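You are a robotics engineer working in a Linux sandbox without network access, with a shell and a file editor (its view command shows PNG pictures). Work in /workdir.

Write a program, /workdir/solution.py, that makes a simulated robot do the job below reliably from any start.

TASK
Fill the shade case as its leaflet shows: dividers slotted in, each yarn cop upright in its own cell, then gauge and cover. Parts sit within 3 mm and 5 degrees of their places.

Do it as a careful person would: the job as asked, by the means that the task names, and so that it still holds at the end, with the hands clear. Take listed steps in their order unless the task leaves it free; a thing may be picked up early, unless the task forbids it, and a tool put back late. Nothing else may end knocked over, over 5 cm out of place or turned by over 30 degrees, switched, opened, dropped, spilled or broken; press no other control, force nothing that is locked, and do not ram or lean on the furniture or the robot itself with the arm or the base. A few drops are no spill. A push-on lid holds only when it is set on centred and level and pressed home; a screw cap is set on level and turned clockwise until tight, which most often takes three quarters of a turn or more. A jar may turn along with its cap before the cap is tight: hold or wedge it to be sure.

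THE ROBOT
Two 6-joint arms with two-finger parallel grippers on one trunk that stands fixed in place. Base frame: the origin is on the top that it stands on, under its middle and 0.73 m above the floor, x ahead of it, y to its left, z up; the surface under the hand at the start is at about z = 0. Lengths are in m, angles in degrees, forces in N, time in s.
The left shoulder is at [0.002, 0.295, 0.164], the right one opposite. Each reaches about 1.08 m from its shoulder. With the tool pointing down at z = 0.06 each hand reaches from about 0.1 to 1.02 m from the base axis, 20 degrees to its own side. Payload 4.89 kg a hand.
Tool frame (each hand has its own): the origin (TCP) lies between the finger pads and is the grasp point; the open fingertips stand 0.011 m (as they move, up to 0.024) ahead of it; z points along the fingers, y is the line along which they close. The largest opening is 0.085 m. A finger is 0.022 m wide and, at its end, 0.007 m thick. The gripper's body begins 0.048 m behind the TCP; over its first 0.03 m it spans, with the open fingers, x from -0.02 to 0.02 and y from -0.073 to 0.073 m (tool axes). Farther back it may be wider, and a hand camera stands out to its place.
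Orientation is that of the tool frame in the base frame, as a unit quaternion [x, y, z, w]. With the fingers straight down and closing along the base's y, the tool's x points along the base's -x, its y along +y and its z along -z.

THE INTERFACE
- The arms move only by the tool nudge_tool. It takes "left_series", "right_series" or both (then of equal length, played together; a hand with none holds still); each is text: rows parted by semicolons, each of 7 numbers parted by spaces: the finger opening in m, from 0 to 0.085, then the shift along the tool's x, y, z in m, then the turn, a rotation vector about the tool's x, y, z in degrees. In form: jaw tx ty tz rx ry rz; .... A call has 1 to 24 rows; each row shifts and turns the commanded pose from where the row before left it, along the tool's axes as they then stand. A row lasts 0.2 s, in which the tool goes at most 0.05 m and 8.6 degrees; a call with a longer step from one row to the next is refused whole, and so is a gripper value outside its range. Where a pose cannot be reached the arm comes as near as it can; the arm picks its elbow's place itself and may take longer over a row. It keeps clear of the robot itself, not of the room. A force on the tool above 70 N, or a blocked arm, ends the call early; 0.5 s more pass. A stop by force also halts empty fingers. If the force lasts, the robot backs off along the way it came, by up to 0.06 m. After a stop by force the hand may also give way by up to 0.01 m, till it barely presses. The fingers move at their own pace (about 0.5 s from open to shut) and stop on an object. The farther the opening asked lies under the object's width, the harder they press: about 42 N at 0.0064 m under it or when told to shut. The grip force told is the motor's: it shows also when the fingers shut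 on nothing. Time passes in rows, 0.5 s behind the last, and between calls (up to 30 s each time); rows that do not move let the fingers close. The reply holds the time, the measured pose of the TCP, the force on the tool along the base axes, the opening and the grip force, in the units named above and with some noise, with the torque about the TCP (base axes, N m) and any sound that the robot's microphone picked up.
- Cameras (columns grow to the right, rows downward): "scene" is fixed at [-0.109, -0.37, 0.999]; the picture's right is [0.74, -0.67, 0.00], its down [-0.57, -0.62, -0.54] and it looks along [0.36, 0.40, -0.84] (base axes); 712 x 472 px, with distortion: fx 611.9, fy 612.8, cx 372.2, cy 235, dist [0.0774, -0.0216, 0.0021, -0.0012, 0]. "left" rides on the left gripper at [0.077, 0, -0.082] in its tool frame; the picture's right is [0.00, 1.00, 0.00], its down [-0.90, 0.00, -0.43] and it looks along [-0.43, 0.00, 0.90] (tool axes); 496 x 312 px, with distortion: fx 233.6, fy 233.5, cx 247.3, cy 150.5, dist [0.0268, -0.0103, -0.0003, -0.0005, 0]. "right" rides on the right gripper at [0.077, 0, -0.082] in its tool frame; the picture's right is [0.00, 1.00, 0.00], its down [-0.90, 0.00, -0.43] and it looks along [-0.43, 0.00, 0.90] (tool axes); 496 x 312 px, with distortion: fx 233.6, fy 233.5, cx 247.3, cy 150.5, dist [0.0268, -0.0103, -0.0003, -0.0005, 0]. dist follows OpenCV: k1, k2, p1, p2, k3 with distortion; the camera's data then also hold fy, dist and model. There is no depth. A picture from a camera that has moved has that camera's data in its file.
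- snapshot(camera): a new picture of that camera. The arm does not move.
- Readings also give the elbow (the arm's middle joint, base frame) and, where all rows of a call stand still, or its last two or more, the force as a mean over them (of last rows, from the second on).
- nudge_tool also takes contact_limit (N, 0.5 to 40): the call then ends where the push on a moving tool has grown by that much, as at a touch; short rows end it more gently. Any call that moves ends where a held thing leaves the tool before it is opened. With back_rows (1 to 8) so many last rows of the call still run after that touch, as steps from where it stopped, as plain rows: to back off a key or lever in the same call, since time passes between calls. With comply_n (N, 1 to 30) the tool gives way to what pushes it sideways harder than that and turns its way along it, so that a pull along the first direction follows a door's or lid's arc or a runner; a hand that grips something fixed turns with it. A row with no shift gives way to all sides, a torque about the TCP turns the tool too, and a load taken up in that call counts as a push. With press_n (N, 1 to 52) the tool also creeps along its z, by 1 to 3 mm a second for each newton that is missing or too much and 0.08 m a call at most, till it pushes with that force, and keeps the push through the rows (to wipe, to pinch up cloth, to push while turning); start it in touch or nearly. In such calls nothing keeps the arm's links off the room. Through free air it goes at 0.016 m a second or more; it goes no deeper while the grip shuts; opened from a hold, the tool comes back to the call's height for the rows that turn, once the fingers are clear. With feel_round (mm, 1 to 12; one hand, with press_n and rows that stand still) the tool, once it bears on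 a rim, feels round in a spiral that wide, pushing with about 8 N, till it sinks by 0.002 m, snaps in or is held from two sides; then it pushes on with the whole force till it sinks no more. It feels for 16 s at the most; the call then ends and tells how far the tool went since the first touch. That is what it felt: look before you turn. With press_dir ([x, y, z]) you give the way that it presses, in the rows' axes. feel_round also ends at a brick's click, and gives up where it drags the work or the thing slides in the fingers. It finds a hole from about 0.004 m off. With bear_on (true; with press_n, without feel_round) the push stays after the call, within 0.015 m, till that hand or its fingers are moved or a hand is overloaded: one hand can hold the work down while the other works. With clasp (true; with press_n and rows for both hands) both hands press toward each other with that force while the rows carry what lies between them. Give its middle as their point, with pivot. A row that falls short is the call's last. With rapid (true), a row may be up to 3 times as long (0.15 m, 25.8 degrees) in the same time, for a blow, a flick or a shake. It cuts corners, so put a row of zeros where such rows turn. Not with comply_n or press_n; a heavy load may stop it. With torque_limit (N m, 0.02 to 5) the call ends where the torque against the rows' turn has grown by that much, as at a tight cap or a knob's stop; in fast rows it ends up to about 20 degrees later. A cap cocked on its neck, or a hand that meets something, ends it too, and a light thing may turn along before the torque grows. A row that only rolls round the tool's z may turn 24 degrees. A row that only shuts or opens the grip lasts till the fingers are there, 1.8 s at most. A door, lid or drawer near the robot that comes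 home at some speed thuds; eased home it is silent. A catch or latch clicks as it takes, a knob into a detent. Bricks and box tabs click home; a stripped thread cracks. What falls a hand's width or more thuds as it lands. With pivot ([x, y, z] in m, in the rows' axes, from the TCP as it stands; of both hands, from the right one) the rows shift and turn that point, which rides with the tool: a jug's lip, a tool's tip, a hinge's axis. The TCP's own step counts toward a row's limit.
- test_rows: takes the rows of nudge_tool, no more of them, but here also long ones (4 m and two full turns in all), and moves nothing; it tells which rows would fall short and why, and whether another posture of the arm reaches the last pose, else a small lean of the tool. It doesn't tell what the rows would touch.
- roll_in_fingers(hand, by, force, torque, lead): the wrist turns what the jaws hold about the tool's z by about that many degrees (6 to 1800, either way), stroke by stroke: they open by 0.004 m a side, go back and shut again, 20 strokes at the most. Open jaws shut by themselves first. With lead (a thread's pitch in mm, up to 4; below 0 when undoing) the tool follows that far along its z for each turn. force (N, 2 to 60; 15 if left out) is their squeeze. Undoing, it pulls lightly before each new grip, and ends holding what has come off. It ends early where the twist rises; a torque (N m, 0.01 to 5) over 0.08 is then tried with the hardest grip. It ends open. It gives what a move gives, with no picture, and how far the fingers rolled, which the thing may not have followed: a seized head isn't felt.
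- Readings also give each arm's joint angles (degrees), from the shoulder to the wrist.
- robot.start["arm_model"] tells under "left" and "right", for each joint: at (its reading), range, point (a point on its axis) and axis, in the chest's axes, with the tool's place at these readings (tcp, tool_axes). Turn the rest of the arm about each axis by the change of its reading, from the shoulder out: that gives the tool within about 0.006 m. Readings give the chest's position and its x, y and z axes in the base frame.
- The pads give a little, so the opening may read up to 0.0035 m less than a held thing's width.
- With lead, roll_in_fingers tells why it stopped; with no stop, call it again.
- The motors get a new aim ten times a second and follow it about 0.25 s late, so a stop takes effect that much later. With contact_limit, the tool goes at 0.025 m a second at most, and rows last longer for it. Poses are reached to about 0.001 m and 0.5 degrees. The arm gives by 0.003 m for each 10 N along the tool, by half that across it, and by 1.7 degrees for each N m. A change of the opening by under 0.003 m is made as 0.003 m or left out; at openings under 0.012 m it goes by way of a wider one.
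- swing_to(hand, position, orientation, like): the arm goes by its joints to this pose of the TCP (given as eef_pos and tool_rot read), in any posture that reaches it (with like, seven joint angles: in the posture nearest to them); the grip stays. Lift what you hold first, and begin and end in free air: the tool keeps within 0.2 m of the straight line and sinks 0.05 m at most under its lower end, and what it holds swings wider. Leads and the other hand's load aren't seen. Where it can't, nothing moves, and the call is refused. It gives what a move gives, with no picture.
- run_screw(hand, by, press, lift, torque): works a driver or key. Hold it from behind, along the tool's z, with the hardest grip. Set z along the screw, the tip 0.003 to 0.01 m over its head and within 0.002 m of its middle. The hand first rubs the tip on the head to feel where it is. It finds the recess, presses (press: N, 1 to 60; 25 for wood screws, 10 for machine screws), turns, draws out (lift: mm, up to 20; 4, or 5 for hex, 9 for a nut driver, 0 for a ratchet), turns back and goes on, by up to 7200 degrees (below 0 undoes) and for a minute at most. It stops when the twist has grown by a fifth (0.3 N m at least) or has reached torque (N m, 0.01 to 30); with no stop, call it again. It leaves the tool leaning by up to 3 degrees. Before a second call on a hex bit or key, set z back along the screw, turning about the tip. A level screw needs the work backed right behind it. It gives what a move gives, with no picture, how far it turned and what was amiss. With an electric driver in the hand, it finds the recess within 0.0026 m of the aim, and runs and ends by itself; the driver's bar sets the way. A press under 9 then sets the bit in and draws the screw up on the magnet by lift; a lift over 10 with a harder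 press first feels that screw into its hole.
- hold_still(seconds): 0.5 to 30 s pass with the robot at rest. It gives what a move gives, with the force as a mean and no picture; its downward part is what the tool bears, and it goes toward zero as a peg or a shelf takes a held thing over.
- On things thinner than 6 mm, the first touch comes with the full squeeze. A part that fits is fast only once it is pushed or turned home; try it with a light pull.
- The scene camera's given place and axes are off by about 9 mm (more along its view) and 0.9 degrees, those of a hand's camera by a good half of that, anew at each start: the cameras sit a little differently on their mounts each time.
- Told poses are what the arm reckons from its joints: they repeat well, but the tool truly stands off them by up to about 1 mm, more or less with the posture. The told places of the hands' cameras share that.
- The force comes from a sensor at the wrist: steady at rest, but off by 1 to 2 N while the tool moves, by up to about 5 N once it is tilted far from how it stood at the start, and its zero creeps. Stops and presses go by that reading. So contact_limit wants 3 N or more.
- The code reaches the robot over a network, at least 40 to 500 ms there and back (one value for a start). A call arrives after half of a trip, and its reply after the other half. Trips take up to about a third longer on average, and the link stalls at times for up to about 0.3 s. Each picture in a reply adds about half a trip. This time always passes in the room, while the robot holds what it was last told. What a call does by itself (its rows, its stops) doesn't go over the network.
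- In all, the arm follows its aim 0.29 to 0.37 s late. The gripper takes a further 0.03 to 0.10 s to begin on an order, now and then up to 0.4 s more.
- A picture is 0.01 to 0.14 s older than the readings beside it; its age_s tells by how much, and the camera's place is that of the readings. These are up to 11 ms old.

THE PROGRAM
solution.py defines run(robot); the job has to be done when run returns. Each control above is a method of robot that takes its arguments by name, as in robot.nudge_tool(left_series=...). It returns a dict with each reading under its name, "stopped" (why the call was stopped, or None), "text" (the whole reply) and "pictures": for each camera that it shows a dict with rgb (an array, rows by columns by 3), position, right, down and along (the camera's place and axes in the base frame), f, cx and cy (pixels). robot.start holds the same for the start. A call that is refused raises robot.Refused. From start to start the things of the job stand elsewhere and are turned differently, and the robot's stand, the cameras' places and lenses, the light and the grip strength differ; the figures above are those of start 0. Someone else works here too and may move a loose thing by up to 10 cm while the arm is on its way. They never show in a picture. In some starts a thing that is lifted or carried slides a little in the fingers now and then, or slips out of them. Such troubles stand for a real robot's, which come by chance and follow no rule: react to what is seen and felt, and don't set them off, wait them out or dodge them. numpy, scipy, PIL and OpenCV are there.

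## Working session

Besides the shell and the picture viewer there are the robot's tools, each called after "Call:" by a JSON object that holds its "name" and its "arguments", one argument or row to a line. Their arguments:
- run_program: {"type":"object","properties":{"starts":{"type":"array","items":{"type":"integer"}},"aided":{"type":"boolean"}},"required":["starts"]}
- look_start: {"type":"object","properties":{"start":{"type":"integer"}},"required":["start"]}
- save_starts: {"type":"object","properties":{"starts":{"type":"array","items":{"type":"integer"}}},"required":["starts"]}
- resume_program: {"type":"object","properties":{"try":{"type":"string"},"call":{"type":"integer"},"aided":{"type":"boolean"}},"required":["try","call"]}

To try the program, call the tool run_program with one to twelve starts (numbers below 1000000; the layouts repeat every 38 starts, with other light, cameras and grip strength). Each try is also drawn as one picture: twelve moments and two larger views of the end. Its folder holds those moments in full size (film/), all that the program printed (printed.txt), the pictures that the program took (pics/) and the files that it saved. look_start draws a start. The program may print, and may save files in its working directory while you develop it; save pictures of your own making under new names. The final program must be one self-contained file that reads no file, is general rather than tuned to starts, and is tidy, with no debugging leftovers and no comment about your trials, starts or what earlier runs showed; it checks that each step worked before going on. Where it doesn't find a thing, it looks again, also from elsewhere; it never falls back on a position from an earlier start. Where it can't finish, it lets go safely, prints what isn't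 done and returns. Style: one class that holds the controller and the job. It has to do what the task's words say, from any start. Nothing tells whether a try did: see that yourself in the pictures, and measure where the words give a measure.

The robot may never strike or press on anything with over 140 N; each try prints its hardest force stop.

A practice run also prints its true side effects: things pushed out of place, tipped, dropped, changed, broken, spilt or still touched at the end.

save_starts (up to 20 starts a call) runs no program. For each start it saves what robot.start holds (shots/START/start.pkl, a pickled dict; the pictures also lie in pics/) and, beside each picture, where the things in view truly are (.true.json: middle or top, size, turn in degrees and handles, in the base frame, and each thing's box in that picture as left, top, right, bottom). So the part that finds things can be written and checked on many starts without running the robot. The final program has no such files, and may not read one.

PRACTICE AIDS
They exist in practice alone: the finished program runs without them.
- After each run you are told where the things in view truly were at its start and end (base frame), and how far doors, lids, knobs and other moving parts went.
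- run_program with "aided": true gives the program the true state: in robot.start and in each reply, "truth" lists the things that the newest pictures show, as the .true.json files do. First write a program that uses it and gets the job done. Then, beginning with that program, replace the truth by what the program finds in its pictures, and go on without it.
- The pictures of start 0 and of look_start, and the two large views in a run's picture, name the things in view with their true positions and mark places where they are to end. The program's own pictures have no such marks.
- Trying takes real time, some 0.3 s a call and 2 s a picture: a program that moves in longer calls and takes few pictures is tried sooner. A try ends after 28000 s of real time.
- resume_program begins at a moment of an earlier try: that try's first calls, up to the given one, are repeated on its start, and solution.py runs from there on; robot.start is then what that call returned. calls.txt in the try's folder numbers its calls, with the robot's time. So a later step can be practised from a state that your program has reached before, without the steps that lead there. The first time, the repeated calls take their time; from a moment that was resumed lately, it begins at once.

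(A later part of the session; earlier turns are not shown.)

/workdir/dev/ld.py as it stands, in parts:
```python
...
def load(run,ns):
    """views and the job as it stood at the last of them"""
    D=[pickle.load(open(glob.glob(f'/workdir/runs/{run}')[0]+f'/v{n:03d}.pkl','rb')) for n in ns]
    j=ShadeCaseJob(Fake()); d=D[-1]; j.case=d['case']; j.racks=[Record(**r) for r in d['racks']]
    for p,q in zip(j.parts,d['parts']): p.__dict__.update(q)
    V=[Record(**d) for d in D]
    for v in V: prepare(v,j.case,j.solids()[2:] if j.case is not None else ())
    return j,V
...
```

```bash
cd /workdir; cat dev/tail.py dev/ld.py dev/build.sh dev/ed.py; ls runs/016_start14 | head -20; ls runs
```

```text
# ======================= dev only
import pickle, time, functools, os, traceback
np.set_printoptions(suppress=True, precision=1, linewidth=220)
_LOG = open('log.txt', 'w')
def log(*a): print(*a, file=_LOG, flush=True)
_fit_part = fit_part
LASTFIT = [None]
def fit_part(*a, **k):
    LASTFIT[0] = _fit_part(*a, **k); return LASTFIT[0]
def _lean(g): return np.degrees(np.arctan2(g[0, 2], -g[2, 2]))
class Spy:
    def __init__(s, robot): s.r = robot; s.Refused = robot.Refused; s.start = robot.start; s.n = 0; s.truth = []; s.clock = 0
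    def __getattr__(s, name):
        def call(**k):
            s.n += 1
            try: r = getattr(s.r, name)(**k)
            except s.r.Refused as e: log('   REFUSED', str(e)[:200]); raise
            s.clock = r.get('clock', s.clock)
            if name == 'snapshot': s.truth = r.get('truth', [])
            t = r['text']
            if r['stopped'] and 'changed by as much' not in r['stopped']: log('   STOP', s.n, r['stopped'][:200])
            for line in t.split('\n'):
                if 'sound' in line.lower() or 'thud' in line.lower() or 'click' in line.lower(): log('   SOUND', s.n, line[:150])
            return r
        return call
class Dev(ShadeCaseJob):
    nview = 0; verbose = False
    def T(s): return f'[{s.robot.n} {s.robot.clock:.0f}s]'
    def err(s, part, pose):
        key = {'cop': f'{part.colour} yarn', 'long': 'long div', 'short': 'short div', 'gauge': 'gauge', 'cover': 'cover'}[part.kind]
        c = [t for t in s.robot.truth if key in t['name']]
        if not c or pose is None: return ''
        t = min(c, key=lambda t: np.linalg.norm(pose[:3, 3] - t['centre']))
        return f"err{(pose[:3, 3] - t['centre']) * 1e3} tilt{t['tilt']}/{np.degrees(np.arccos(np.clip(pose[2, 2], -1, 1))):.0f}"
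    def F(s): f = LASTFIT[0]; return f'sh{f.share:.2f}/{f.tried}'
    def snap(s, hand):
        v = super().snap(hand); s.nview += 1; v.n = s.nview
        d = {k: getattr(v, k) for k in ('rgb', 'told', 'tool', 'focal', 'centre', 'dist', 'robot', 'pose', 'n')}
        d.update(hand=hand, case=s.case, truth=s.robot.truth, parts=[vars(p).copy() for p in s.parts], racks=[vars(r) for r in s.racks], held=s.held[hand] and s.held[hand].name)
        pickle.dump(d, open(f'v{s.nview:03d}.pkl', 'wb')); return v
    def calibrate(s):
        super().calibrate(); log(s.T(), 'case', s.case[:3, 3] * 1e3, f'{np.degrees(s.case[1, 0]):.2f}', [np.r_[s.mount[h][:3, 3] * 1e3] for h in HANDS])
    def identify(s, views, area):
        m = [p for p in s.parts if p.pose is None]; t = time.process_time(); super().identify(views, area)
        log(s.T(), f'identify v{views[0].n}-{views[-1].n} cpu{time.process_time() - t:.0f}', 'missing:', [p.name for p in m if p.pose is None],
            *([f'{p.name} {p.pose[:3, 3] * 1e3} z{p.pose[2, 2]:.2f}' for p in m if p.pose is not None] if len(m) < 6 else []))
    def plan(s, part, home=True):
        t = time.process_time(); p = super().plan(part, home)
        log(s.T(), 'PLAN', part.name, part.pose[:3, 3] * 1e3, [f'{q.hand} {q.to} lean{_lean(q.grip):.0f} cost{q.cost:.1f}' for q in p[:1]], f'cpu{time.process_time() - t:.1f}'); return p
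    def travel(s, hand, goal):
        r = super().travel(hand, goal)
        if not r: log('   travel failed', hand, s.T())
        return r
    def confirm(s, views, part):
        p = part.pose; r = super().confirm(views, part)
        log(f'   confirm v{views[-1].n}', part.name, bool(r), s.F(), 'moved', (LASTFIT[0].pose - p)[:3, 3] * 1e3, s.err(part, LASTFIT[0].pose)); return r
    def check_around(s, view, centre):
        b = [p for p in s.parts if p.pose is not None]; super().check_around(view, centre)
        for p in b:
            if p.pose is None: log('   GONE', p.name)
    def pick(s, part, plan):
        r = super().pick(part, plan); log('   pick', r, r and f'w{s.opening(r) * 1e3:.1f} lean{_lean(part.grip):.0f}'); return r
    def measure_grip(s, view, part):
        g = part.grip; r = super().measure_grip(view, part); n = inverse(view.tool) @ LASTFIT[0].pose
        log(f'   grip v{view.n}', bool(r), s.F(), (n - g)[:3, 3] * 1e3, f'{_lean(n) - _lean(g):.1f}', s.err(part, view.tool @ part.grip)); return r
    def set_down(s, hand, way):
        r = super().set_down(hand, way); log('   down', bool(r), (s.measured(hand) - way[2])[:3, 3] * 1e3); return r
    def slot_in(s, hand, part, target):
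        n = s.robot.n; s.verbose = (part, target); r = super().slot_in(hand, part, target); s.verbose = False
        log('   slot', r, 'calls', s.robot.n - n, (s.measured(hand) @ part.grip - target)[:3, 3] * 1e3); return r
    def wrench(s, hand):
        w = super().wrench(hand)
        if s.verbose:
            import sys; L = sys._getframe(1).f_locals
            if 'place' in L and 'unloaded' in L and 'step' in L:
                f, t = (w - L['unloaded']).reshape(2, 3); m = L['mouth']; t = t + np.cross((s.measured(hand) - m)[:3, 3], f)
                sh, ro = difference(m, s.measured(hand) @ s.verbose[0].grip @ frame(-SIZE[s.verbose[0].kind][2] / 2 * Z) @ (np.eye(4) if s.verbose[0].grip[0, 0] > 0 else HALF_TURN))
                log('      .', L['place'] * 1e3, 'is', np.linalg.pinv(L['to_pose']) @ np.r_[sh, np.radians(ro)] * 1e3, 'load', np.r_[f @ m[:3, :3], t @ m[:3, :3]] @ L['to_pose'])
        return w
    def verify(s, views, part):
        super().verify(views, part); p = LASTFIT[0].pose
        log(f'   verify v{views[-1].n}', part.name, bool(part.done), s.F(), (p - s.case @ part.home)[:3, 3] * 1e3, s.err(part, p))
def run(robot):
    j = Dev(Spy(robot))
    try: j.run()
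    except Exception: log(traceback.format_exc()); print(traceback.format_exc()[-300:])
    log(j.T(), 'END', [p.name for p in j.parts if not p.done])
from fake import *
def load(run,ns):
    """views and the job as it stood at the last of them"""
    D=[pickle.load(open(glob.glob(f'/workdir/runs/{run}')[0]+f'/v{n:03d}.pkl','rb')) for n in ns]
    j=ShadeCaseJob(Fake()); d=D[-1]; j.case=d['case']; j.racks=[Record(**r) for r in d['racks']]
    for p,q in zip(j.parts,d['parts']): p.__dict__.update(q)
    V=[Record(**d) for d in D]
    for v in V: prepare(v,j.case,j.solids()[2:] if j.case is not None else ())
    return j,V
def draw(v,pose,kind,col=(255,0,255),im=None):
    im=v.rgb.copy() if im is None else im
    pts=YARN if kind=='cop' else hull(kind)[:,:3]
    for p in project(v,apply(pose,pts)): cv2.circle(im,(int(round(p[0])),int(round(p[1]))),0,col,-1)
    return im
def show(run,ns,c=3,sc=1.0):
    tile([pickle.load(open(glob.glob(f'/workdir/runs/{run}')[0]+f'/v{n:03d}.pkl','rb'))['rgb'][::-1,::-1] for n in ns],c,sc,ns)
if __name__=='__main__': show(sys.argv[1],list(eval(sys.argv[2])),int(sys.argv[3]) if len(sys.argv)>3 else 3,float(sys.argv[4]) if len(sys.argv)>4 else 1.0)
#!/bin/bash
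cd /workdir; if [ "$1" = final ]; then cat src/*.py > solution.py; else cat src/*.py dev/tail.py $1 > solution.py; fi; python -c "import ast;ast.parse(open('solution.py').read())" && wc -l solution.py
import os; os.chdir('/workdir')
def sub(f,a,b):
    s=open(f).read(); assert a in s,(f,a); open(f,'w').write(s.replace(a,b,1))
def cut(f,a,b,new):
    s=open(f).read(); i=s.index(a); k=s.index(b,i) if b else len(s); open(f,'w').write(s[:i]+new+s[k:])
HEAD,GEOM,IMG,CASE,LOOKS,KIT,GRIPS,MOTION,PLAN,TRACK,JOB=['src/'+f for f in sorted(os.listdir('src'))][:11]; TAIL='dev/tail.py'
calls.txt
film
film.png
log.txt
pics
printed.txt
solution.py
v001.pkl
v002.pkl
v003.pkl
v004.pkl
v005.pkl
v006.pkl
v007.pkl
v008.pkl
v009.pkl
v010.pkl
v011.pkl
v012.pkl
v013.pkl
002_start1
004_start0
005_start0
006_start0
007_start0
008_start0
009_start0
010_start1
011_start0
011_start13
011_start14
011_start5
012_start12
012_start19
012_start2
012_start20
012_start21
012_start23
012_start28
012_start29
012_start32
012_start35
012_start36
012_start6
013_start0
014_start0
015_start0
015_start5
016_start0
016_start14
016_start5
```

```bash
cd /workdir; grep -v '^      \.' runs/016_start14/log.txt | cut -c1-170 | head -260
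```

```text
[25 54s] case [356.5  39.5  -0. ] -0.75 [array([ 4.4, -0.2, -4.1]), array([ 0.2, -1.1, -6.5])]
[49 98s] identify v12-22 cpu8 missing: []
[49 98s] PLAN back long divider [225.  319.6  25.8] ['right home lean0 cost0.5'] cpu0.2
   confirm v23 back long divider True sh1.00/68 moved [ 2.5 -0.1 -0.2] err[ 2.5 -0.5 -0.3] tilt0/0
   pick right w4.0 lean-0
   grip v24 True sh0.91/32 [1.4 0.  0. ] 0.0 err[ 2.1 -1.8  4.4] tilt5/0
   slot True calls 36 [ 0.9 -1.6  1.9]
   verify v25 back long divider True sh0.76/68 [ 0.8 -0.9 -0.4] err[ 1.3 -1.7 -0.5] tilt0/1
[102 206s] PLAN front long divider [274.9 320.1  25.8] ['right home lean0 cost0.3'] cpu0.2
   confirm v26 front long divider True sh1.00/68 moved [ 2.8 -0.9 -0.2] err[ 2.7 -0.8 -0.4] tilt0/0
   pick right w4.0 lean-0
   grip v27 True sh0.90/31 [-0.  -0.  -0.1] -0.0 err[ 1.7 -0.4 -0.4] tilt0/0
   slot True calls 38 [-0.2 -1.6 -0.6]
   verify v28 front long divider True sh0.99/68 [ 0.3 -1.2 -0.6] err[ 1.8 -0.4 -0.7] tilt0/0
[156 304s] PLAN left short divider [ 420.4 -200.7   24.8] ['right home lean0 cost3.0'] cpu0.1
   confirm v29 left short divider True sh1.00/56 moved [ 0.5  0.  -0. ] err[ 0.9 -0.7 -1.2] tilt0/0
   pick right w4.0 lean0
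   grip v30 True sh0.76/17 [-0.3 -0.2 -0. ] 0.0 err[ 1.5 -0.6 -1.2] tilt0/0
   slot True calls 34 [ 0.8  0.4 -1.1]
   verify v31 left short divider True sh0.93/56 [ 0.2  0.1 -0.5] err[ 1.4 -0.5 -0.6] tilt0/1
[207 396s] PLAN middle short divider [ 420.9 -160.6   24.9] ['right home lean0 cost0.2'] cpu0.3
   confirm v32 middle short divider True sh1.00/56 moved [-0.9 -0.6 -0.1] err[ 0.  -1.2 -1.2] tilt0/0
   pick right w4.0 lean0
   grip v33 True sh0.74/35 [ 1.3  0.2 -0. ] 0.0 err[ 0.9 -0.3 -1.4] tilt0/0
   slot True calls 34 [ 1.1 -0.2 -1.7]
   verify v34 middle short divider True sh0.92/52 [ 1.3 -0.5  0.8] err[ 1.7 -1.1  0.8] tilt0/0
[257 488s] PLAN right short divider [ 421.5 -120.7   24.4] ['right home lean0 cost0.3'] cpu0.3
   confirm v35 right short divider True sh1.00/56 moved [-1.6  0.1 -0.1] err[-0.1 -0.6 -1.6] tilt0/0
   pick right w4.0 lean-0
   grip v36 True sh0.85/33 [ 1.4  0.2 -0. ] 0.0 err[ 1.2 -0.7 -1.3] tilt0/0
   slot True calls 37 [ 1.  -0.  -1.5]
   verify v37 right short divider True sh0.89/56 [ 1.8 -0.   0.3] err[ 1.7 -0.6  0.2] tilt0/0
[310 582s] PLAN red cop [ 410.4 -243.3   43.5] ['right home lean0 cost1.3'] cpu1.1
   confirm v38 red cop True sh0.83/72 moved [ 0.9  1.3 -0. ] err[ 1.2 -0.  -0.5] tilt0/0
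   pick right w35.7 lean-0
   grip v39 True sh0.80/56 [ 0.  -0.2  0.2] 1.4 err[ 1.8 -0.4 -0.7] tilt0/1
   down True [0.  0.3 0.1]
   confirm v40 red cop True sh0.55/66 moved [ 1.  -1.6 -0. ] err[ 1.3 -1.5 -0.5] tilt0/0
   verify v40 red cop False sh0.55/66 [ 0.8 -2.3  0. ] err[ 1.3 -1.5 -0.5] tilt0/0
[329 616s] PLAN red cop [408.3 111.5  51.5] ['right home lean0 cost2.1'] cpu1.2
   confirm v41 red cop True sh0.63/60 moved [0.5 0.6 0. ] err[ 1.9 -0.8 -0.5] tilt0/0
   pick right w35.7 lean-0
   grip v42 True sh0.79/57 [-0.8 -0.2  0. ] 1.4 err[ 1.5 -0.4  0.6] tilt0/1
   down True [ 0.  -0.3  0. ]
   confirm v43 red cop True sh0.59/66 moved [ 0.9 -0.9 -0. ] err[ 1.9 -0.5 -0.5] tilt0/0
   verify v43 red cop False sh0.59/66 [ 0.4 -2.3  0. ] err[ 1.9 -0.5 -0.5] tilt0/0
[350 650s] PLAN red cop [407.9 111.5  51.5] ['right home lean0 cost2.1'] cpu1.3
   confirm v44 red cop True sh0.70/63 moved [ 0.4  0.1 -0. ] err[ 2.3 -0.4 -0.5] tilt0/0
   pick right w35.7 lean-0
   grip v45 True sh0.84/55 [-1.5 -0.  -0. ] 1.2 err[ 1.7 -0.1  0.1] tilt0/1
   down True [-0.  -0.3  0.1]
   confirm v46 red cop True sh0.48/64 moved [ 1.  -1.9 -0. ] err[ 1.7 -1.5 -0.5] tilt0/0
   verify v46 red cop False sh0.48/64 [ 0.2 -3.3  0. ] err[ 1.7 -1.5 -0.5] tilt0/0
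[369 681s] PLAN red cop [407.7 110.5  51.5] ['right home lean0 cost2.1'] cpu1.3
   confirm v47 red cop True sh0.62/61 moved [ 0.  -1.2  0. ] err[ 1.8 -2.7 -0.5] tilt0/0
   pick right w35.7 lean0
   grip v48 True sh0.85/55 [-2.  -0.1 -0.2] 1.8 err[ 1.7 -0.4 -0.1] tilt0/2
   down True [-0.3 -0.1  0.6]
   confirm v49 red cop True sh0.66/64 moved [ 1.2 -1.8  0. ] err[ 1.8 -1.5 -0.5] tilt0/0
   verify v49 red cop False sh0.66/64 [ 0.4 -3.3  0.1] err[ 1.8 -1.5 -0.5] tilt0/0
[389 714s] PLAN red cop [407.8 110.5  51.5] ['right home lean0 cost2.1'] cpu1.2
   confirm v50 red cop True sh0.61/62 moved [ 0.2  0.7 -0. ] err[ 2.1 -0.8 -0.5] tilt0/0
   pick right w35.3 lean-0
   grip v51 True sh0.83/54 [-0.8 -0.2  0. ] 1.7 err[ 1.4 -0.2  0.1] tilt0/2
   down True [-0.3  0.4  0.3]
   confirm v52 red cop True sh0.68/66 moved [ 1.5 -1.5 -0. ] err[ 1.9 -1.4 -0.5] tilt0/0
   verify v52 red cop False sh0.68/66 [ 0.4 -2.2  0. ] err[ 1.9 -1.4 -0.5] tilt0/0
[407 743s] PLAN red cop [407.9 111.6  51.5] ['right home lean0 cost2.1'] cpu1.2
   confirm v53 red cop True sh0.70/61 moved [0.6 0.1 0. ] err[ 2.5 -1.3 -0.5] tilt0/0
   pick right w35.3 lean0
   grip v54 True sh0.81/54 [-1.2 -0.1 -0.1] 1.1 err[ 0.9 -0.7 -0. ] tilt0/1
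   down True [0.5 0.2 0.1]
   confirm v55 red cop True sh0.71/66 moved [ 0.9 -1.3  0. ] err[ 2.5 -1.1 -0.5] tilt0/0
   verify v55 red cop False sh0.71/66 [ 1.  -1.9  0. ] err[ 2.5 -1.1 -0.5] tilt0/0
[427 775s] PLAN red cop [408.5 111.9  51.5] ['right home lean0 cost2.1'] cpu1.3
   confirm v56 red cop True sh0.71/62 moved [ 0.2  0.5 -0. ] err[ 2.7 -0.6 -0.5] tilt0/0
   pick right w35.3 lean0
   grip v57 True sh0.87/54 [-1.4 -0.3 -0.1] 1.5 err[ 1.6 -0.2  0.6] tilt0/1
   down True [-1.  -0.6  0.3]
   confirm v58 red cop True sh0.66/64 moved [ 0.2 -2.  -0. ] err[ 1.7 -0.8 -0.5] tilt0/0
   verify v58 red cop False sh0.66/64 [-1.7 -3.6  0. ] err[ 1.7 -0.8 -0.5] tilt0/0
[446 806s] PLAN red cop [405.7 110.2  51.5] ['right home lean0 cost2.1'] cpu1.2
   confirm v59 red cop True sh0.51/63 moved [1.  0.2 0. ] err[ 2.7 -0.6 -0.5] tilt0/0
   pick right w35.3 lean-0
   grip v60 True sh0.82/56 [-1.2 -0.2 -0.1] 1.7 err[1.6 0.2 0.4] tilt1/2
   down True [-0.2 -0.2  0.4]
   confirm v61 red cop True sh0.62/66 moved [ 1.4 -1.2  0. ] err[ 2.1 -0.5 -0.5] tilt0/0
   verify v61 red cop False sh0.62/66 [ 0.6 -2.3  0.1] err[ 2.1 -0.5 -0.5] tilt0/0
[467 840s] PLAN red cop [408.1 111.5  51.5] ['right home lean0 cost2.1'] cpu1.2
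   confirm v62 red cop True sh0.65/63 moved [ 0.2  0.6 -0. ] err[ 2.3  0.1 -0.5] tilt0/0
   pick right w35.3 lean0
   grip v63 True sh0.82/55 [-1.3 -0.2 -0.1] 1.2 err[0.5 0.4 0.3] tilt0/1
   down True [-0.9  0.5  0.2]
   confirm v64 red cop True sh0.61/66 moved [ 1.4 -2.1 -0. ] err[ 1.9 -1.5 -0.5] tilt0/0
   verify v64 red cop True sh0.61/66 [-0.5 -2.3  0. ] err[ 1.9 -1.5 -0.5] tilt0/0
[486 871s] PLAN pink cop [ 127.6 -259.8   18. ] ['left home lean55 cost3.6'] cpu0.3
   confirm v65 pink cop True sh0.71/72 moved [-2.9 -1.  -0.1] err[-1.4  0.2 -0.1] tilt90/90
   pick None None
[502 912s] identify v66-68 cpu0 missing: [] pink cop [ 125.9 -260.6   18. ] z0.00
[502 912s] PLAN pink cop [ 125.9 -260.6   18. ] ['left home lean55 cost4.4'] cpu0.3
   confirm v69 pink cop True sh0.78/72 moved [-1.6 -0.4 -0.1] err[-1.7  0.  -0.1] tilt90/90
   pick left w35.3 lean55
   grip v70 True sh0.74/61 [-0.1 -0.4 -0.1] 0.2 err[-0.7  0.3  2.1] tilt0/0
   down True [0.1 0.3 1.7]
   confirm v71 pink cop True sh0.68/72 moved [ 1.8 -0.9  0. ] err[ 0.5 -0.8 -0.5] tilt0/0
   verify v71 pink cop False sh0.68/72 [2.7 0.4 0.1] err[ 0.5 -0.8 -0.5] tilt0/0
[525 961s] PLAN pink cop [409.5  64.2  51.5] ['right home lean0 cost2.4'] cpu0.6
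   confirm v72 pink cop True sh0.75/65 moved [ 1.9 -0.5 -0. ] err[ 2.5 -1.4 -0.5] tilt0/0
   pick right w35.3 lean0
   grip v73 True sh0.78/49 [-1.5 -0.2 -0.1] 1.4 err[ 1.6 -0.4  0.1] tilt0/1
   down True [ 0.5 -0.6  0.3]
   confirm v74 pink cop True sh0.79/62 moved [ 1.  -2.6  0. ] err[ 2.1 -1.5 -0.5] tilt0/0
   verify v74 pink cop False sh0.79/62 [ 1.3 -3.3  0.1] err[ 2.1 -1.5 -0.5] tilt0/0
[543 997s] PLAN pink cop [408.1  60.5  51.5] ['right home lean0 cost2.1'] cpu0.6
   confirm v75 pink cop True sh0.74/61 moved [ 0.4 -0.2  0. ] err[ 2.5 -1.6 -0.5] tilt0/0
   pick right w35.3 lean-0
   grip v76 True sh0.76/54 [-1.8 -0.2 -0.2] 1.9 err[ 2.4 -0.1  0.2] tilt0/2
   down True [0.2 0.1 0.6]
   confirm v77 pink cop True sh0.71/63 moved [ 0.2 -2.5  0. ] err[ 2.2 -1.7 -0.5] tilt0/0
   verify v77 pink cop False sh0.71/63 [ 0.4 -2.5  0.1] err[ 2.2 -1.7 -0.5] tilt0/0
[562 1028s] PLAN pink cop [407.2  61.3  51.5] ['right home lean0 cost2.2'] cpu0.7
   confirm v78 pink cop True sh0.60/63 moved [0.8 1.4 0. ] err[ 3.  -0.3 -0.5] tilt0/0
   pick right w35.3 lean-0
   grip v79 True sh0.75/56 [-0.4 -0.3 -0.1] 1.5 err[2.3 0.4 0.6] tilt0/1
   down True [-0.2  0.3  0.4]
   confirm v80 pink cop True sh0.60/65 moved [ 0.7 -1.6  0. ] err[ 2.4 -0.3 -0.5] tilt0/0
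   verify v80 pink cop True sh0.60/65 [ 0.6 -1.1  0.1] err[ 2.4 -0.3 -0.5] tilt0/0
[579 1056s] PLAN orange cop [ 301.2 -144.1   43.5] ['right home lean0 cost1.3'] cpu1.1
   confirm v81 orange cop True sh0.78/72 moved [ 1.3  0.4 -0. ] err[ 1.5  0.2 -0.5] tilt0/0
   pick right w35.7 lean0
   grip v82 True sh0.80/54 [-0.5 -0.2  0.1] 0.8 err[ 2.9 -0.4 -0.3] tilt0/1
   down True [ 0.2 -0.5 -0.2]
   confirm v83 orange cop True sh0.72/72 moved [ 1.  -0.6  0. ] err[ 3.9 -0.4 -0.5] tilt0/0
   verify v83 orange cop True sh0.72/72 [ 1.8 -0.2  0.1] err[ 3.9 -0.4 -0.5] tilt0/0
[600 1091s] PLAN yellow cop [ 468.7 -281.7   43.5] ['right home lean0 cost1.3'] cpu1.1
   confirm v84 yellow cop True sh0.76/72 moved [ 1.7  1.2 -0. ] err[ 1.3 -0.5 -0.5] tilt0/0
   pick right w35.3 lean-0
   grip v85 True sh0.74/53 [-0.7 -0.5 -0.1] 0.9 err[ 1.8 -0.2 -0.2] tilt0/1
   down True [ 0.3  0.1 -0.1]
   confirm v86 yellow cop True sh0.69/68 moved [-0.1 -1.4 -0. ] err[ 2.7 -1.1 -0.5] tilt0/0
   verify v86 yellow cop True sh0.69/68 [1.2 0.1 0. ] err[ 2.7 -1.1 -0.5] tilt0/0
[620 1127s] PLAN green cop [ 234.2 -368.4   43.5] ['right home lean-12 cost1.6'] cpu0.8
   confirm v87 green cop True sh0.75/72 moved [ 1.5 -1.  -0.1] err[ 0.6 -0.5 -0.6] tilt0/0
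   pick right w35.9 lean-12
   grip v88 True sh0.83/42 [-0.5 -0.3  0.3] 2.6 err[ 3.1  0.1 -0.2] tilt0/3
   down True [-0.4 -0.1  0.3]
   confirm v89 green cop True sh0.64/56 moved [-0.5 -1.3  0. ] err[ 3.4 -0.7 -0.5] tilt0/0
   verify v89 green cop True sh0.64/56 [-1.1 -1.1  0.1] err[ 3.4 -0.7 -0.5] tilt0/0
[643 1171s] PLAN teal cop [ 500.7 -441.1   18. ] ['right lay lean110 cost7.8'] cpu1.3
   confirm v90 teal cop True sh0.77/56 moved [ 1.8 -1.8 -0.1] err[ 0.5 -1.9 -0.1] tilt90/90
   STOP 652 stopped in row 7 (right hand): the held thing left the tool; the commanded pose is now the measured one
   pick None None
[660 1204s] identify v91-93 cpu0 missing: [] teal cop [ 501.2 -426.8   34.5] z1.00
[660 1204s] PLAN teal cop [ 501.2 -426.8   34.5] ['right home lean12 cost1.6'] cpu0.5
   confirm v94 teal cop True sh0.85/72 moved [-0.1  0.  -0. ] err[ 0.1 -0.8 -0.5] tilt0/0
   pick right w35.7 lean12
   grip v95 True sh0.63/65 [ 0.4 -0.4 -0.5] 2.7 err[ 1.7 -0.9  0.2] tilt0/3
   down True [0.3 0.3 0.8]
   confirm v96 teal cop True sh0.74/72 moved [ 0.7 -2.2  0. ] err[ 1.2 -1.  -0.5] tilt0/0
   verify v96 teal cop True sh0.74/72 [ 1.4 -2.5  0.1] err[ 1.2 -1.  -0.5] tilt0/0
[679 1239s] PLAN blue cop [ 248.3 -215.8   43.5] ['right home lean0 cost1.1'] cpu0.8
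   confirm v97 blue cop True sh0.86/72 moved [ 0.9  0.3 -0. ] err[ 1.2  0.5 -0.5] tilt0/0
   pick right w35.7 lean-0
   grip v98 True sh0.61/54 [-0.7 -0.3  0.4] 1.1 err[ 2.6  0.3 -0.4] tilt1/1
   down True [-0.3  0.1 -0.2]
   confirm v99 blue cop True sh0.46/68 moved [-1.4 -1.3  0. ] err[ 2.  -0.6 -0.5] tilt0/0
   verify v99 blue cop False sh0.46/68 [-1.2 -1.   0.1] err[ 2.  -0.6 -0.5] tilt0/0
[699 1273s] PLAN blue cop [355.   13.4  51.5] ['right home lean0 cost1.6'] cpu0.4
   confirm v100 blue cop True sh0.49/63 moved [ 0.4 -0.2  0. ] err[ 2.5 -0.8 -0.5] tilt0/0
   pick right w35.3 lean-0
   grip v101 True sh0.55/56 [-0.5  0.   0.4] 2.0 err[ 2.8  0.1 -0.5] tilt0/2
   down True [0.5 0.7 0.1]
   confirm v102 blue cop True sh0.54/72 moved [-0.9 -1.5  0. ] err[ 2.2 -1.  -0.5] tilt0/0
   verify v102 blue cop True sh0.54/72 [-0.  -0.5  0. ] err[ 2.2 -1.  -0.5] tilt0/0
[717 1302s] PLAN purple cop [ 366.5 -446.2   18. ] ['right lay lean110 cost8.1'] cpu1.4
   confirm v103 purple cop True sh0.84/56 moved [ 1.4 -1.4 -0. ] err[-0.1 -0.6 -0. ] tilt90/90
   pick right w35.3 lean110
   grip v104 True sh0.72/40 [-0.9 -0.4  0.3] -0.8 err[ 0.3 -2.1 -0.2] tilt90/89
   down True [ 0.1 -0.2 -0.1]
[734 1341s] PLAN purple cop [ 491.8 -332.5   27. ] ['right home lean-40 cost2.5'] cpu0.4
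   confirm v105 purple cop True sh0.79/56 moved [-1.4  1.3 -0. ] err[-0.6 -0.2 -0. ] tilt90/90
   pick right w35.7 lean-40
   grip v106 True sh0.75/28 [-0.  -0.1  0.4] 0.7 err[ 0.8 -1.3  3.2] tilt4/1
   down True [0.6 0.4 2.7]
   confirm v107 purple cop True sh0.75/36 moved [1.4 0.3 0. ] err[ 2.1 -1.1 -0.5] tilt0/0
   verify v107 purple cop True sh0.75/36 [2.6 2.4 0.1] err[ 2.1 -1.1 -0.5] tilt0/0
[755 1387s] PLAN white cop [486.4 -47.2  43.5] ['right home lean0 cost1.4'] cpu1.0
   confirm v108 white cop True sh0.71/72 moved [-0.   0.6 -0. ] err[ 1.4 -0.6 -0.5] tilt0/0
   pick right w35.9 lean0
   grip v109 True sh0.70/47 [-0.3 -0.3 -0.9] -1.3 err[2.6 0.2 1.5] tilt0/2
   down True [0.2 0.3 1.1]
   confirm v110 white cop True sh0.69/67 moved [-0.6  0.1  0. ] err[ 1.9  0.  -0.5] tilt0/0
   verify v110 white cop True sh0.69/67 [-0.5 -0.1  0.1] err[ 1.9  0.  -0.5] tilt0/0
[776 1423s] PLAN grey cop [188.6 -71.1  43.5] ['right home lean0 cost1.3'] cpu0.8
   confirm v111 grey cop True sh0.68/72 moved [ 1.  -0.3 -0. ] err[ 1.6  0.5 -0.5] tilt0/0
   pick right w35.3 lean0
   grip v112 True sh0.61/54 [-0.5 -0.1  0.2] 1.5 err[ 2.   0.4 -0.7] tilt0/2
   down True [-0.1 -0.7  0. ]
   confirm v113 grey cop False sh0.28/67 moved [-0.1 -1.   0. ] err[ 3.1  0.4 -0.5] tilt0/0
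   verify v113 grey cop False sh0.28/67 [ 0.3 -2.7  0.1] err[ 3.1  0.4 -0.5] tilt0/0
[802 1470s] identify v114-116 cpu0 missing: [] grey cop [305.4  61.2  51.5] z1.00
[802 1470s] PLAN grey cop [305.4  61.2  51.5] ['right home lean0 cost2.2'] cpu0.4
   confirm v117 grey cop True sh0.61/62 moved [ 1.2 -0.1  0. ] err[ 2.7 -0.9 -0.5] tilt0/0
   pick right w35.7 lean0
   grip v118 True sh0.75/51 [-2.2 -0.2  0. ] 0.8 err[ 1.3  0.4 -0. ] tilt0/1
   down True [-0.3 -0.6  0.2]
   confirm v119 grey cop True sh0.66/62 moved [ 1.6 -1.5  0. ] err[ 2.7 -1.1 -0.5] tilt0/0
   verify v119 grey cop False sh0.66/62 [ 1.8 -3.3  0.1] err[ 2.7 -1.1 -0.5] tilt0/0
[823 1503s] PLAN grey cop [308.7  61.9  51.5] ['right home lean0 cost2.1'] cpu0.5
   confirm v120 grey cop True sh0.56/59 moved [-0.2 -0.7  0. ] err[ 2.5 -1.8 -0.5] tilt0/0
   pick right w35.7 lean-0
   grip v121 True sh0.83/54 [-1.9 -0.1 -0. ] 1.9 err[ 1.5 -0.2 -0.2] tilt0/2
   down True [-0.2  0.1  0.6]
   confirm v122 grey cop True sh0.62/66 moved [ 1.4 -1.7  0. ] err[ 2.2 -1.6 -0.5] tilt0/0
   verify v122 grey cop True sh0.62/66 [ 1.4 -2.7  0.1] err[ 2.2 -1.6 -0.5] tilt0/0
[842 1534s] PLAN brown cop [ 298.8 -446.8   18. ] ['left lay lean-95 cost8.8'] cpu2.5
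   confirm v123 brown cop True sh0.75/56 moved [1.4 0.5 0. ] err[-0.8  1.7  0. ] tilt90/90
   pick left w35.7 lean-95
   grip v124 True sh0.73/48 [ 0.2 -0.2 -0.6] 0.6 err[-1.4 -0.9  1.1] tilt90/89
   down True [0.2 0.  0.9]
[863 1584s] PLAN brown cop [ 491.6 -352.3   27. ] ['right home lean-55 cost2.6'] cpu0.3
   confirm v125 brown cop True sh0.82/56 moved [ 1.8  1.  -0. ] err[ 0.4 -0.3 -0. ] tilt90/90
   pick right w35.7 lean-55
   grip v126 True sh0.94/16 [ 2.9 -0.1  0.2] 0.4 err[ 0.8 -1.1  1.7] tilt0/0
   down True [ 0.2 -0.5  1.7]
   confirm v127 brown cop True sh0.62/32 moved [-0.  -0.7 -0. ] err[ 1.4 -1.2 -0.5] tilt0/0
   verify v127 brown cop True sh0.62/32 [ 0.3 -1.3  0. ] err[ 1.4 -1.2 -0.5] tilt0/0
[886 1634s] PLAN black cop [ 353.  -310.8   43.5] ['right home lean0 cost1.5'] cpu0.9
   confirm v128 black cop True sh0.89/72 moved [ 1.2 -0.4 -0. ] 
   pick right w35.3 lean0
   grip v129 True sh0.75/55 [-0.3  0.   0. ] 1.6 
   down True [-0.3 -0.2  0.2]
   confirm v130 black cop True sh0.55/67 moved [-1.3  1.4 -0. ] 
   verify v130 black cop False sh0.55/67 [0.2 1.8 0. ] 
[908 1674s] PLAN black cop [305.7 -33.1  51.5] ['right home lean0 cost2.2'] cpu0.5
   confirm v131 black cop False sh0.37/71 moved [ 0.1 -0.6 -0. ] 
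   pick None None
[916 1692s] identify v132-134 cpu0 missing: ['black cop']
[922 1702s] identify v135-137 cpu0 missing: ['black cop']
[929 1716s] identify v138-140 cpu0 missing: ['black cop']
[936 1730s] identify v141-143 cpu0 missing: ['black cop']
[942 1743s] identify v144-146 cpu0 missing: ['black cop']
[966 1816s] identify v147-154 cpu1 missing: ['black cop']
[988 1870s] identify v155-162 cpu1 missing: ['black cop']
[1013 1930s] identify v163-171 cpu1 missing: [] black cop [305.7 -33.5  51.5] z1.00
[1013 1930s] PLAN black cop [305.7 -33.5  51.5] ['right home lean0 cost2.3'] cpu0.5
   confirm v172 black cop True sh0.47/68 moved [ 0.8 -1.4  0. ] 
   pick right w35.7 lean-0
   grip v173 True sh0.84/51 [-2.5 -0.1 -0.3] 1.7 
   down True [ 0.7 -0.   0.4]
   confirm v174 black cop True sh0.52/61 moved [ 0.7 -1.3 -0. ] 
   verify v174 black cop False sh0.52/61 [ 2.9 -2.2  0. ] 
[1034 1970s] PLAN black cop [308.4 -37.1  51.5] ['right home lean0 cost2.2'] cpu0.4
   confirm v175 black cop False sh0.38/64 moved [ 2.1 -0.7  0. ] 
   pick None None
[1043 1990s] identify v176-178 cpu0 missing: ['black cop']
[1049 2000s] identify v179-181 cpu0 missing: ['black cop']
[1056 2014s] identify v182-184 cpu0 missing: ['black cop']
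[1063 2027s] identify v185-187 cpu0 missing: ['black cop']
[1069 2037s] identify v188-190 cpu0 missing: ['black cop']
```

View /workdir/runs/016_start14/film.png

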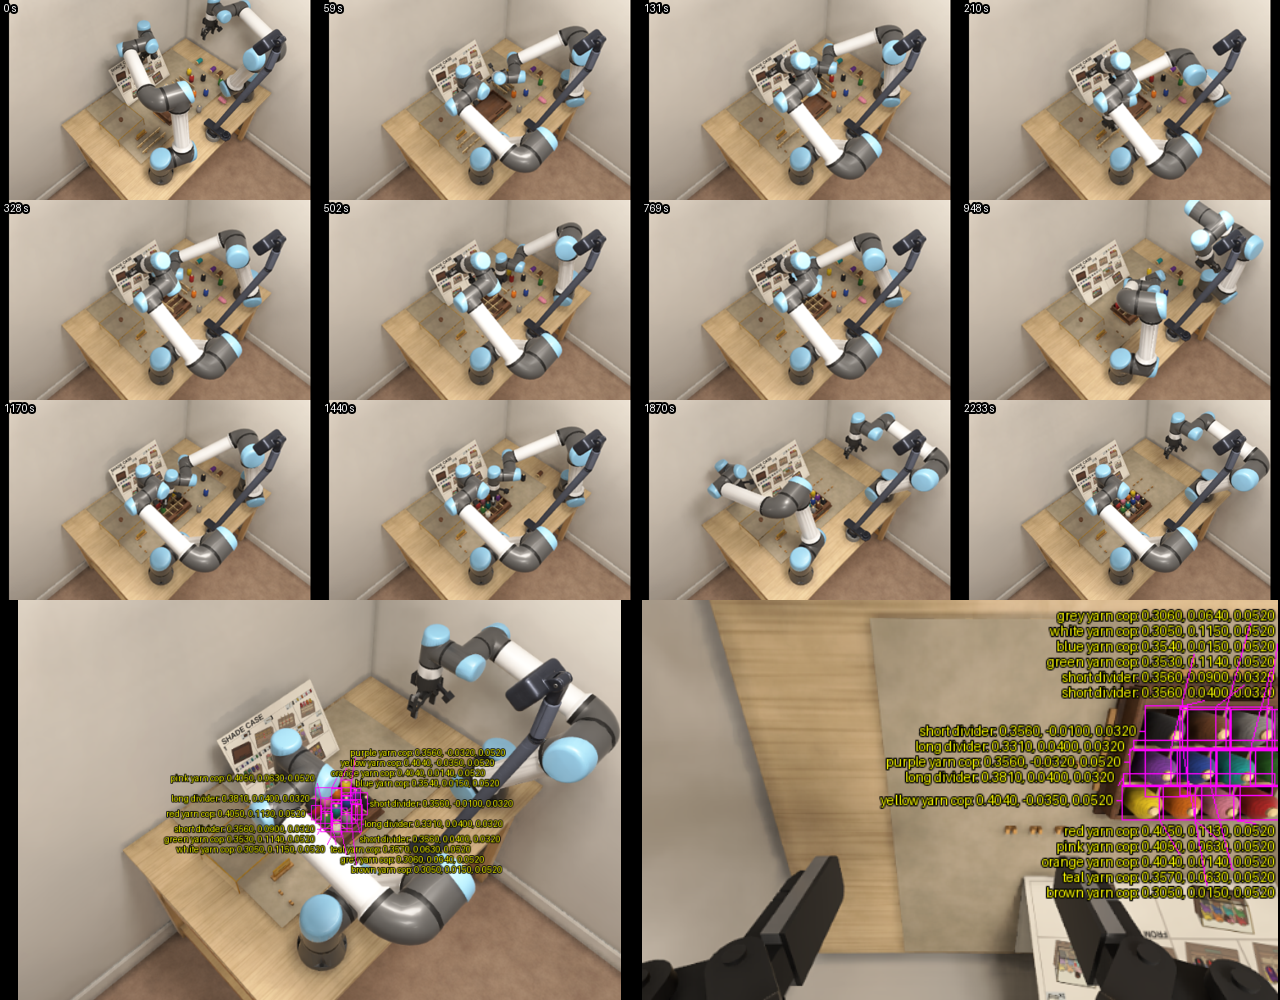

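```bash
cd /workdir; for r in 016_start0 016_start5; do echo == $r; grep -v '^      \.' runs/$r/log.txt | grep -v 'confirm.*True' | grep -v 'divider' | grep -v 'down True' | cut -c1-130 | sed -n '12,400p' | awk 'length>0' | head -75; done
```

```text
== 016_start0
   pick right w4.0 lean-0
   grip v33 True sh0.93/28 [ 1.1 -0.   0. ] 0.0 err[-1.1 -0.2 -0.2] tilt0/0
   slot True calls 37 [-1.7 -0.5 -0.5]
   pick right w4.0 lean-0
   grip v36 True sh0.96/25 [ 1.1 -0.   0. ] 0.0 err[-1.2 -0.5  0.1] tilt0/0
   slot True calls 37 [-1.3  0.2 -0.3]
[315 558s] PLAN red cop [ 401.7 -403.8   18. ] ['right lay lean110 cost9.0'] cpu1.0
   pick right w35.3 lean110
   grip v39 True sh0.69/35 [-0.3 -0.3  0.4] -0.9 err[-0.3 -1.2 -0.4] tilt90/89
[334 594s] PLAN red cop [ 214.7 -119.6   27. ] ['left home lean55 cost3.3'] cpu0.3
   pick left w35.3 lean55
   grip v41 True sh0.76/62 [ 0.1 -0.4 -0.1] 1.2 err[0.4 1.5 1.2] tilt0/1
   verify v42 red cop True sh0.65/72 [-0.6  0.5  0.1] err[-1.5  1.3 -0.5] tilt0/0
[357 642s] PLAN pink cop [202.1 -13.2  43.5] ['right home lean0 cost1.5'] cpu1.1
   pick right w35.7 lean0
   grip v44 True sh0.78/54 [0.7 0.3 0.3] 2.0 err[ 0.9 -0.7 -0.7] tilt0/2
   verify v45 pink cop True sh0.57/72 [-0.6 -0.5  0.1] err[ 1.4 -0.7 -0.5] tilt0/0
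[375 677s] PLAN orange cop [ 491.1 -263.3   43.5] ['right home lean0 cost1.3'] cpu0.6
   pick right w35.9 lean-0
   grip v47 True sh0.84/49 [-0.3  0.1  0.2] 2.2 err[ 0.6 -0.5  0.1] tilt0/2
   verify v48 orange cop False sh0.66/64 [-2.   1.4  0.1] err[ 0.9  1.1 -0.5] tilt0/0
[396 712s] PLAN orange cop [402.9  66.1  51.5] ['right home lean0 cost2.1'] cpu0.8
   pick right w35.3 lean-0
   grip v50 True sh0.79/43 [-1.6  0.1  0.3] 0.4 err[ 0.5 -0.8 -0.3] tilt1/0
   verify v51 orange cop False sh0.70/63 [-0.6  1.8  0.1] err[ 0.4  1.6 -0.5] tilt0/0
[415 740s] PLAN orange cop [404.4  66.6  51.5] ['right home lean0 cost2.1'] cpu0.9
   pick right w35.3 lean-0
   grip v53 True sh0.82/50 [-1.5  0.   0. ] 2.1 err[0.3 0.1 0.1] tilt0/2
   verify v54 orange cop False sh0.60/65 [-2.7  1.9  0.1] err[-1.7 -0.4 -0.5] tilt0/0
[434 768s] PLAN orange cop [402.3  66.6  51.5] ['right home lean0 cost2.1'] cpu0.8
   pick right w35.3 lean-0
   grip v56 True sh0.79/52 [-0.9  0.1  0.1] 2.1 err[-0.  -0.1  0.2] tilt0/2
   verify v57 orange cop False sh0.65/65 [-3.5  1.7  0.1] err[-1.6 -0.5 -0.5] tilt0/0
[455 799s] PLAN orange cop [401.4  66.5  51.5] ['right home lean0 cost2.1'] cpu0.8
   pick right w35.3 lean0
   grip v59 True sh0.79/52 [-1.4  0.1  0. ] 2.2 err[-0.1 -0.2 -0.2] tilt0/2
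   verify v60 orange cop True sh0.65/65 [0.1 1.3 0.1] err[ 1.1  0.  -0.5] tilt0/0
[474 828s] PLAN yellow cop [ 434.2 -221.5   43.5] ['right home lean0 cost1.3'] cpu0.9
   pick right w35.7 lean0
   grip v62 True sh0.69/52 [-0.8 -0.   0.5] 1.3 err[-0.8 -0.6 -0.2] tilt0/1
   verify v63 yellow cop True sh0.71/68 [ 0.8 -0.5  0.1] err[ 0.6 -1.8 -0.5] tilt0/0
[492 858s] PLAN green cop [ 279.9 -339.4   43.5] ['right home lean0 cost1.4'] cpu0.7
   pick right w35.7 lean0
   grip v65 True sh0.73/55 [0.1 0.1 0.3] 1.9 err[ 0.6  0.  -0.3] tilt0/2
   confirm v66 green cop False sh0.41/64 moved [-1.8  1.8  0. ] err[-0.3  0.5 -0.5] tilt0/0
   verify v66 green cop False sh0.41/64 [-2.4  1.7  0.1] err[-0.3  0.5 -0.5] tilt0/0
[520 909s] identify v67-69 cpu0 missing: [] green cop [354.1 168.7  51.5] z1.00
[520 909s] PLAN green cop [354.1 168.7  51.5] ['right home lean-40 cost2.3'] cpu0.9
   pick right w35.7 lean-40
   grip v71 True sh0.00/28 [-1.4 -0.1  0.1] 0.0 err[-3.1 -3.5 -0.9] tilt26/1
   down False [-0.   0.3 35.4]
   grip v72 True sh0.19/27 [-2.2  0.   0.2] 0.2 err[-2.7 -2.4 -1. ] tilt27/0
   down False [-0.1 -0.1 35.2]
   grip v73 True sh0.00/26 [-1.8 -0.1  0.1] 0.2 err[-3.4 -3.1 -1.2] tilt27/0
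   down False [ 0.8  0.4 35.6]
   grip v74 True sh0.11/27 [-1.3  0.   0.1] 0.0 err[-3.7 -3.1 -1. ] tilt27/0
   down False [ 0.5  0.2 35.3]
   grip v75 True sh0.00/25 [-0.7 -0.3  0.1] -0.0 err[-3.2 -3.5 -1.2] tilt27/0
   down False [ 0.6  0.3 35.6]
   grip v76 True sh0.00/26 [-1.4 -0.1  0.1] 0.1 err[-2.8 -2.9 -1. ] tilt27/0
   down False [ 1.   0.3 35.8]
[571 1003s] END ['green cop', 'teal cop', 'blue cop', 'purple cop', 'white cop', 'grey cop', 'brown cop', 'black cop', 'gauge', 'c
== 016_start5
   pick right w4.1 lean0
   grip v33 True sh0.96/26 [ 0.4 -0.   0. ] 0.0 err[-1.   0.1 -0.5] tilt0/0
   slot True calls 35 [-1.1 -0.4 -0.1]
   pick right w4.1 lean-0
   grip v36 True sh0.96/26 [0.6 0.2 0. ] 0.0 err[-1.   0.2 -1.2] tilt1/0
   slot True calls 33 [-1.1  0.2 -0.5]
[308 559s] PLAN red cop [ 421.7 -494.7   18. ] ['right lay lean95 cost8.3'] cpu0.8
   pick right w35.5 lean95
   grip v39 True sh0.82/38 [-1.5  0.2  0.7] -2.4 err[ 0.8  0.1 -0.2] tilt90/87
[324 595s] PLAN red cop [ 403.9 -340.3   27. ] ['right home lean-40 cost1.6'] cpu0.3
   pick right w35.3 lean-40
   grip v41 True sh0.95/20 [-0.5 -0.4  0.3] 0.3 err[0.1 0.2 1. ] tilt0/0
   verify v42 red cop True sh0.55/33 [-1.8 -0.2  0.1] err[-0.8 -0.7 -0.6] tilt0/0
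[346 640s] PLAN pink cop [143.   32.   43.5] ['right home lean-12 cost1.3'] cpu0.9
   pick right w36.0 lean-12
   grip v44 True sh0.66/35 [ 0.  -0.3  0.5] 1.1 err[ 1.3  1.  -0.5] tilt0/1
   verify v45 pink cop False sh0.53/53 [-2.5 -3.1  0.1] err[-0.8 -2.5 -0.5] tilt0/0
[365 672s] PLAN pink cop [354.2  11.5  51.5] ['right home lean-40 cost2.1'] cpu0.9
   confirm v46 pink cop False sh0.35/37 moved [ 0.2 -1.2 -0. ] err[-0.6 -3.8 -0.5] tilt0/0
   pick None None
[373 688s] identify v47-49 cpu0 missing: [] pink cop [353.3  14.1  51.5] z1.00
[373 688s] PLAN pink cop [353.3  14.1  51.5] ['right home lean-40 cost2.2'] cpu0.8
   pick right w36.0 lean-40
   grip v51 True sh0.00/21 [-0.7 -0.4  0.1] 0.1 err[-3.6 -3.8 -1.1] tilt25/0
   down False [-0.2 -0.4 28.7]
   grip v52 True sh0.00/21 [-0.7 -0.4  0.1] 0.1 err[-3.8 -4.4 -0.8] tilt25/0
   down False [-0.4  0.5 28.4]
   grip v53 True sh0.00/21 [-0.5 -0.2  0.1] 0.1 err[-3.5 -4.4 -0.6] tilt25/0
   down False [-0.4 -0.9 28.8]
   grip v54 True sh0.00/21 [-0.6 -0.3  0.1] 0.1 err[-4.1 -4.  -1.3] tilt25/0
   down False [-1.   0.1 27.8]
   grip v55 True sh0.00/21 [-0.6 -0.3  0.1] 0.1 err[-4.2 -4.  -0.8] tilt25/0
   down False [-0.5 -0.4 28.5]
   grip v56 True sh0.00/21 [-0.6 -0.3  0.1] 0.1 err[-4.1 -4.2 -1.4] tilt26/0
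   down False [-0.5  0.3 28.3]
[424 785s] END ['pink cop', 'orange cop', 'yellow cop', 'green cop', 'teal cop', 'blue cop', 'purple cop', 'white cop', 'grey cop'
```

```bash
cd /workdir; python - <<'E'
import pickle
d=pickle.load(open('runs/016_start14/v128.pkl','rb'))
for t in d['truth']: print(t)
E
cat dev/fake.py; cat dev/tile.py
```

```text
{'name': 'long divider', 'centre': [0.381, 0.04, 0.032], 'size': [0.201, 0.004, 0.03], 'yaw': -90.0, 'tilt': 0, 'foot_top_z': [0.017, 0.047]}
{'name': 'long divider', 'centre': [0.331, 0.04, 0.032], 'size': [0.201, 0.004, 0.03], 'yaw': -90.0, 'tilt': 0, 'foot_top_z': [0.017, 0.047]}
{'name': 'short divider', 'centre': [0.356, -0.01, 0.032], 'size': [0.151, 0.004, 0.03], 'yaw': 0.0, 'tilt': 0, 'foot_top_z': [0.017, 0.047]}
{'name': 'short divider', 'centre': [0.356, 0.04, 0.032], 'size': [0.151, 0.004, 0.03], 'yaw': 0.0, 'tilt': 0, 'foot_top_z': [0.017, 0.047]}
{'name': 'short divider', 'centre': [0.356, 0.09, 0.032], 'size': [0.151, 0.004, 0.03], 'yaw': 0.0, 'tilt': 0, 'foot_top_z': [0.017, 0.047]}
{'name': 'red yarn cop', 'centre': [0.405, 0.113, 0.052], 'size': [0.036, 0.036, 0.069], 'yaw': 147.0, 'tilt': 0, 'foot_top_z': [0.017, 0.086]}
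{'name': 'pink yarn cop', 'centre': [0.405, 0.063, 0.052], 'size': [0.036, 0.036, 0.069], 'yaw': -57.0, 'tilt': 0, 'foot_top_z': [0.017, 0.086]}
{'name': 'orange yarn cop', 'centre': [0.404, 0.014, 0.052], 'size': [0.036, 0.036, 0.069], 'yaw': -37.0, 'tilt': 0, 'foot_top_z': [0.017, 0.086]}
{'name': 'yellow yarn cop', 'centre': [0.404, -0.035, 0.052], 'size': [0.036, 0.036, 0.069], 'yaw': 48.0, 'tilt': 0, 'foot_top_z': [0.017, 0.086]}
{'name': 'green yarn cop', 'centre': [0.353, 0.114, 0.052], 'size': [0.036, 0.036, 0.069], 'yaw': 30.0, 'tilt': 0, 'foot_top_z': [0.017, 0.086]}
{'name': 'teal yarn cop', 'centre': [0.357, 0.063, 0.052], 'size': [0.036, 0.036, 0.069], 'yaw': -167.0, 'tilt': 0, 'foot_top_z': [0.017, 0.086]}
{'name': 'blue yarn cop', 'centre': [0.354, 0.015, 0.052], 'size': [0.036, 0.036, 0.069], 'yaw': 57.0, 'tilt': 0, 'foot_top_z': [0.017, 0.086]}
{'name': 'purple yarn cop', 'centre': [0.356, -0.032, 0.052], 'size': [0.036, 0.036, 0.069], 'yaw': 117.0, 'tilt': 0, 'foot_top_z': [0.017, 0.086]}
{'name': 'white yarn cop', 'centre': [0.305, 0.115, 0.052], 'size': [0.036, 0.036, 0.069], 'yaw': -95.0, 'tilt': 0, 'foot_top_z': [0.017, 0.086]}
{'name': 'grey yarn cop', 'centre': [0.306, 0.064, 0.052], 'size': [0.036, 0.036, 0.069], 'yaw': -98.0, 'tilt': 0, 'foot_top_z': [0.017, 0.086]}
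{'name': 'brown yarn cop', 'centre': [0.305, 0.015, 0.052], 'size': [0.036, 0.036, 0.069], 'yaw': 11.0, 'tilt': 0, 'foot_top_z': [0.017, 0.086]}
from off import *
import json
class Fake:
    """kinematic robot"""
    class Refused(Exception): pass
    def __init__(s):
        s.q={h:RESTS[0].copy() for h in HANDS}; s.w={h:OPEN for h in HANDS}; s.rows=0; s.start=s.read()
    def read(s):
        d={'stopped':None}
        for h in HANDS:
            T=arm_shape(h,s.q[h])[0]; d[h+'_eef_pos']=T[:3,3]; d[h+'_tool_rot']=Rotation.from_matrix(T[:3,:3]).as_quat(); d[h+'_joint angles']=np.insert(np.degrees(s.q[h]),2,0); d[h+'_width']=s.w[h]
        return d
    def nudge_tool(s,**k):
        for h in HANDS:
            if h+'_series' in k:
                T=arm_shape(h,s.q[h])[0]
                for r in k[h+'_series'].split(';'):
                    v=np.array(r.split(),float); assert np.linalg.norm(v[1:4])<=.05 and np.linalg.norm(v[4:])<=8.6,v
                    T=T@nudged(np.r_[v[1:4],np.radians(v[4:])]); s.w[h]=v[0]; s.rows+=1
                    q=joints_for(h,T)
                    if not np.isnan(q).any(): s.q[h]=q
        return s.read()
def layout(n):
    T={}
    for f in glob.glob(f'/workdir/shots/{n}/pics/*.true.json'):
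        for t in json.load(open(f))['things']: T[(t['name'],tuple(t['centre']))]=t
    for d in SURV:
        if d['n']==n:
            for t in d['truth']: T[(t['name'],tuple(t['centre']))]=t
    T=list(T.values()); sd=[t for t in T if 'short' in t['name']]
    C=np.array([sd[0]['centre'][0]-0.0644,max(t['centre'][1] for t in sd)+0.16,0])
    return C,T
SURV=[dict(n=d['n'],truth=d['truth']) for d in ready()]
import sys,cv2,numpy as np
# tile.py out cols scale rot files...
out,c,sc,rot=sys.argv[1],int(sys.argv[2]),float(sys.argv[3]),int(sys.argv[4])
ims=[]
for f in sys.argv[5:]:
    im=cv2.imread(f)
    if rot: im=im[::-1,::-1].copy()
    im=cv2.resize(im,None,fx=sc,fy=sc,interpolation=cv2.INTER_CUBIC if sc>1 else cv2.INTER_AREA)
    cv2.putText(im,f.split('/')[-1][:-4],(5,18),0,0.55,(0,0,255),2)
    ims.append(im)
H=max(i.shape[0] for i in ims);W=max(i.shape[1] for i in ims)
ims=[np.pad(i,((0,H-i.shape[0]),(0,W-i.shape[1]),(0,0))) for i in ims]
while len(ims)%c: ims.append(np.zeros_like(ims[0]))
cv2.imwrite(out,np.vstack([np.hstack(ims[i:i+c]) for i in range(0,len(ims),c)]))
```

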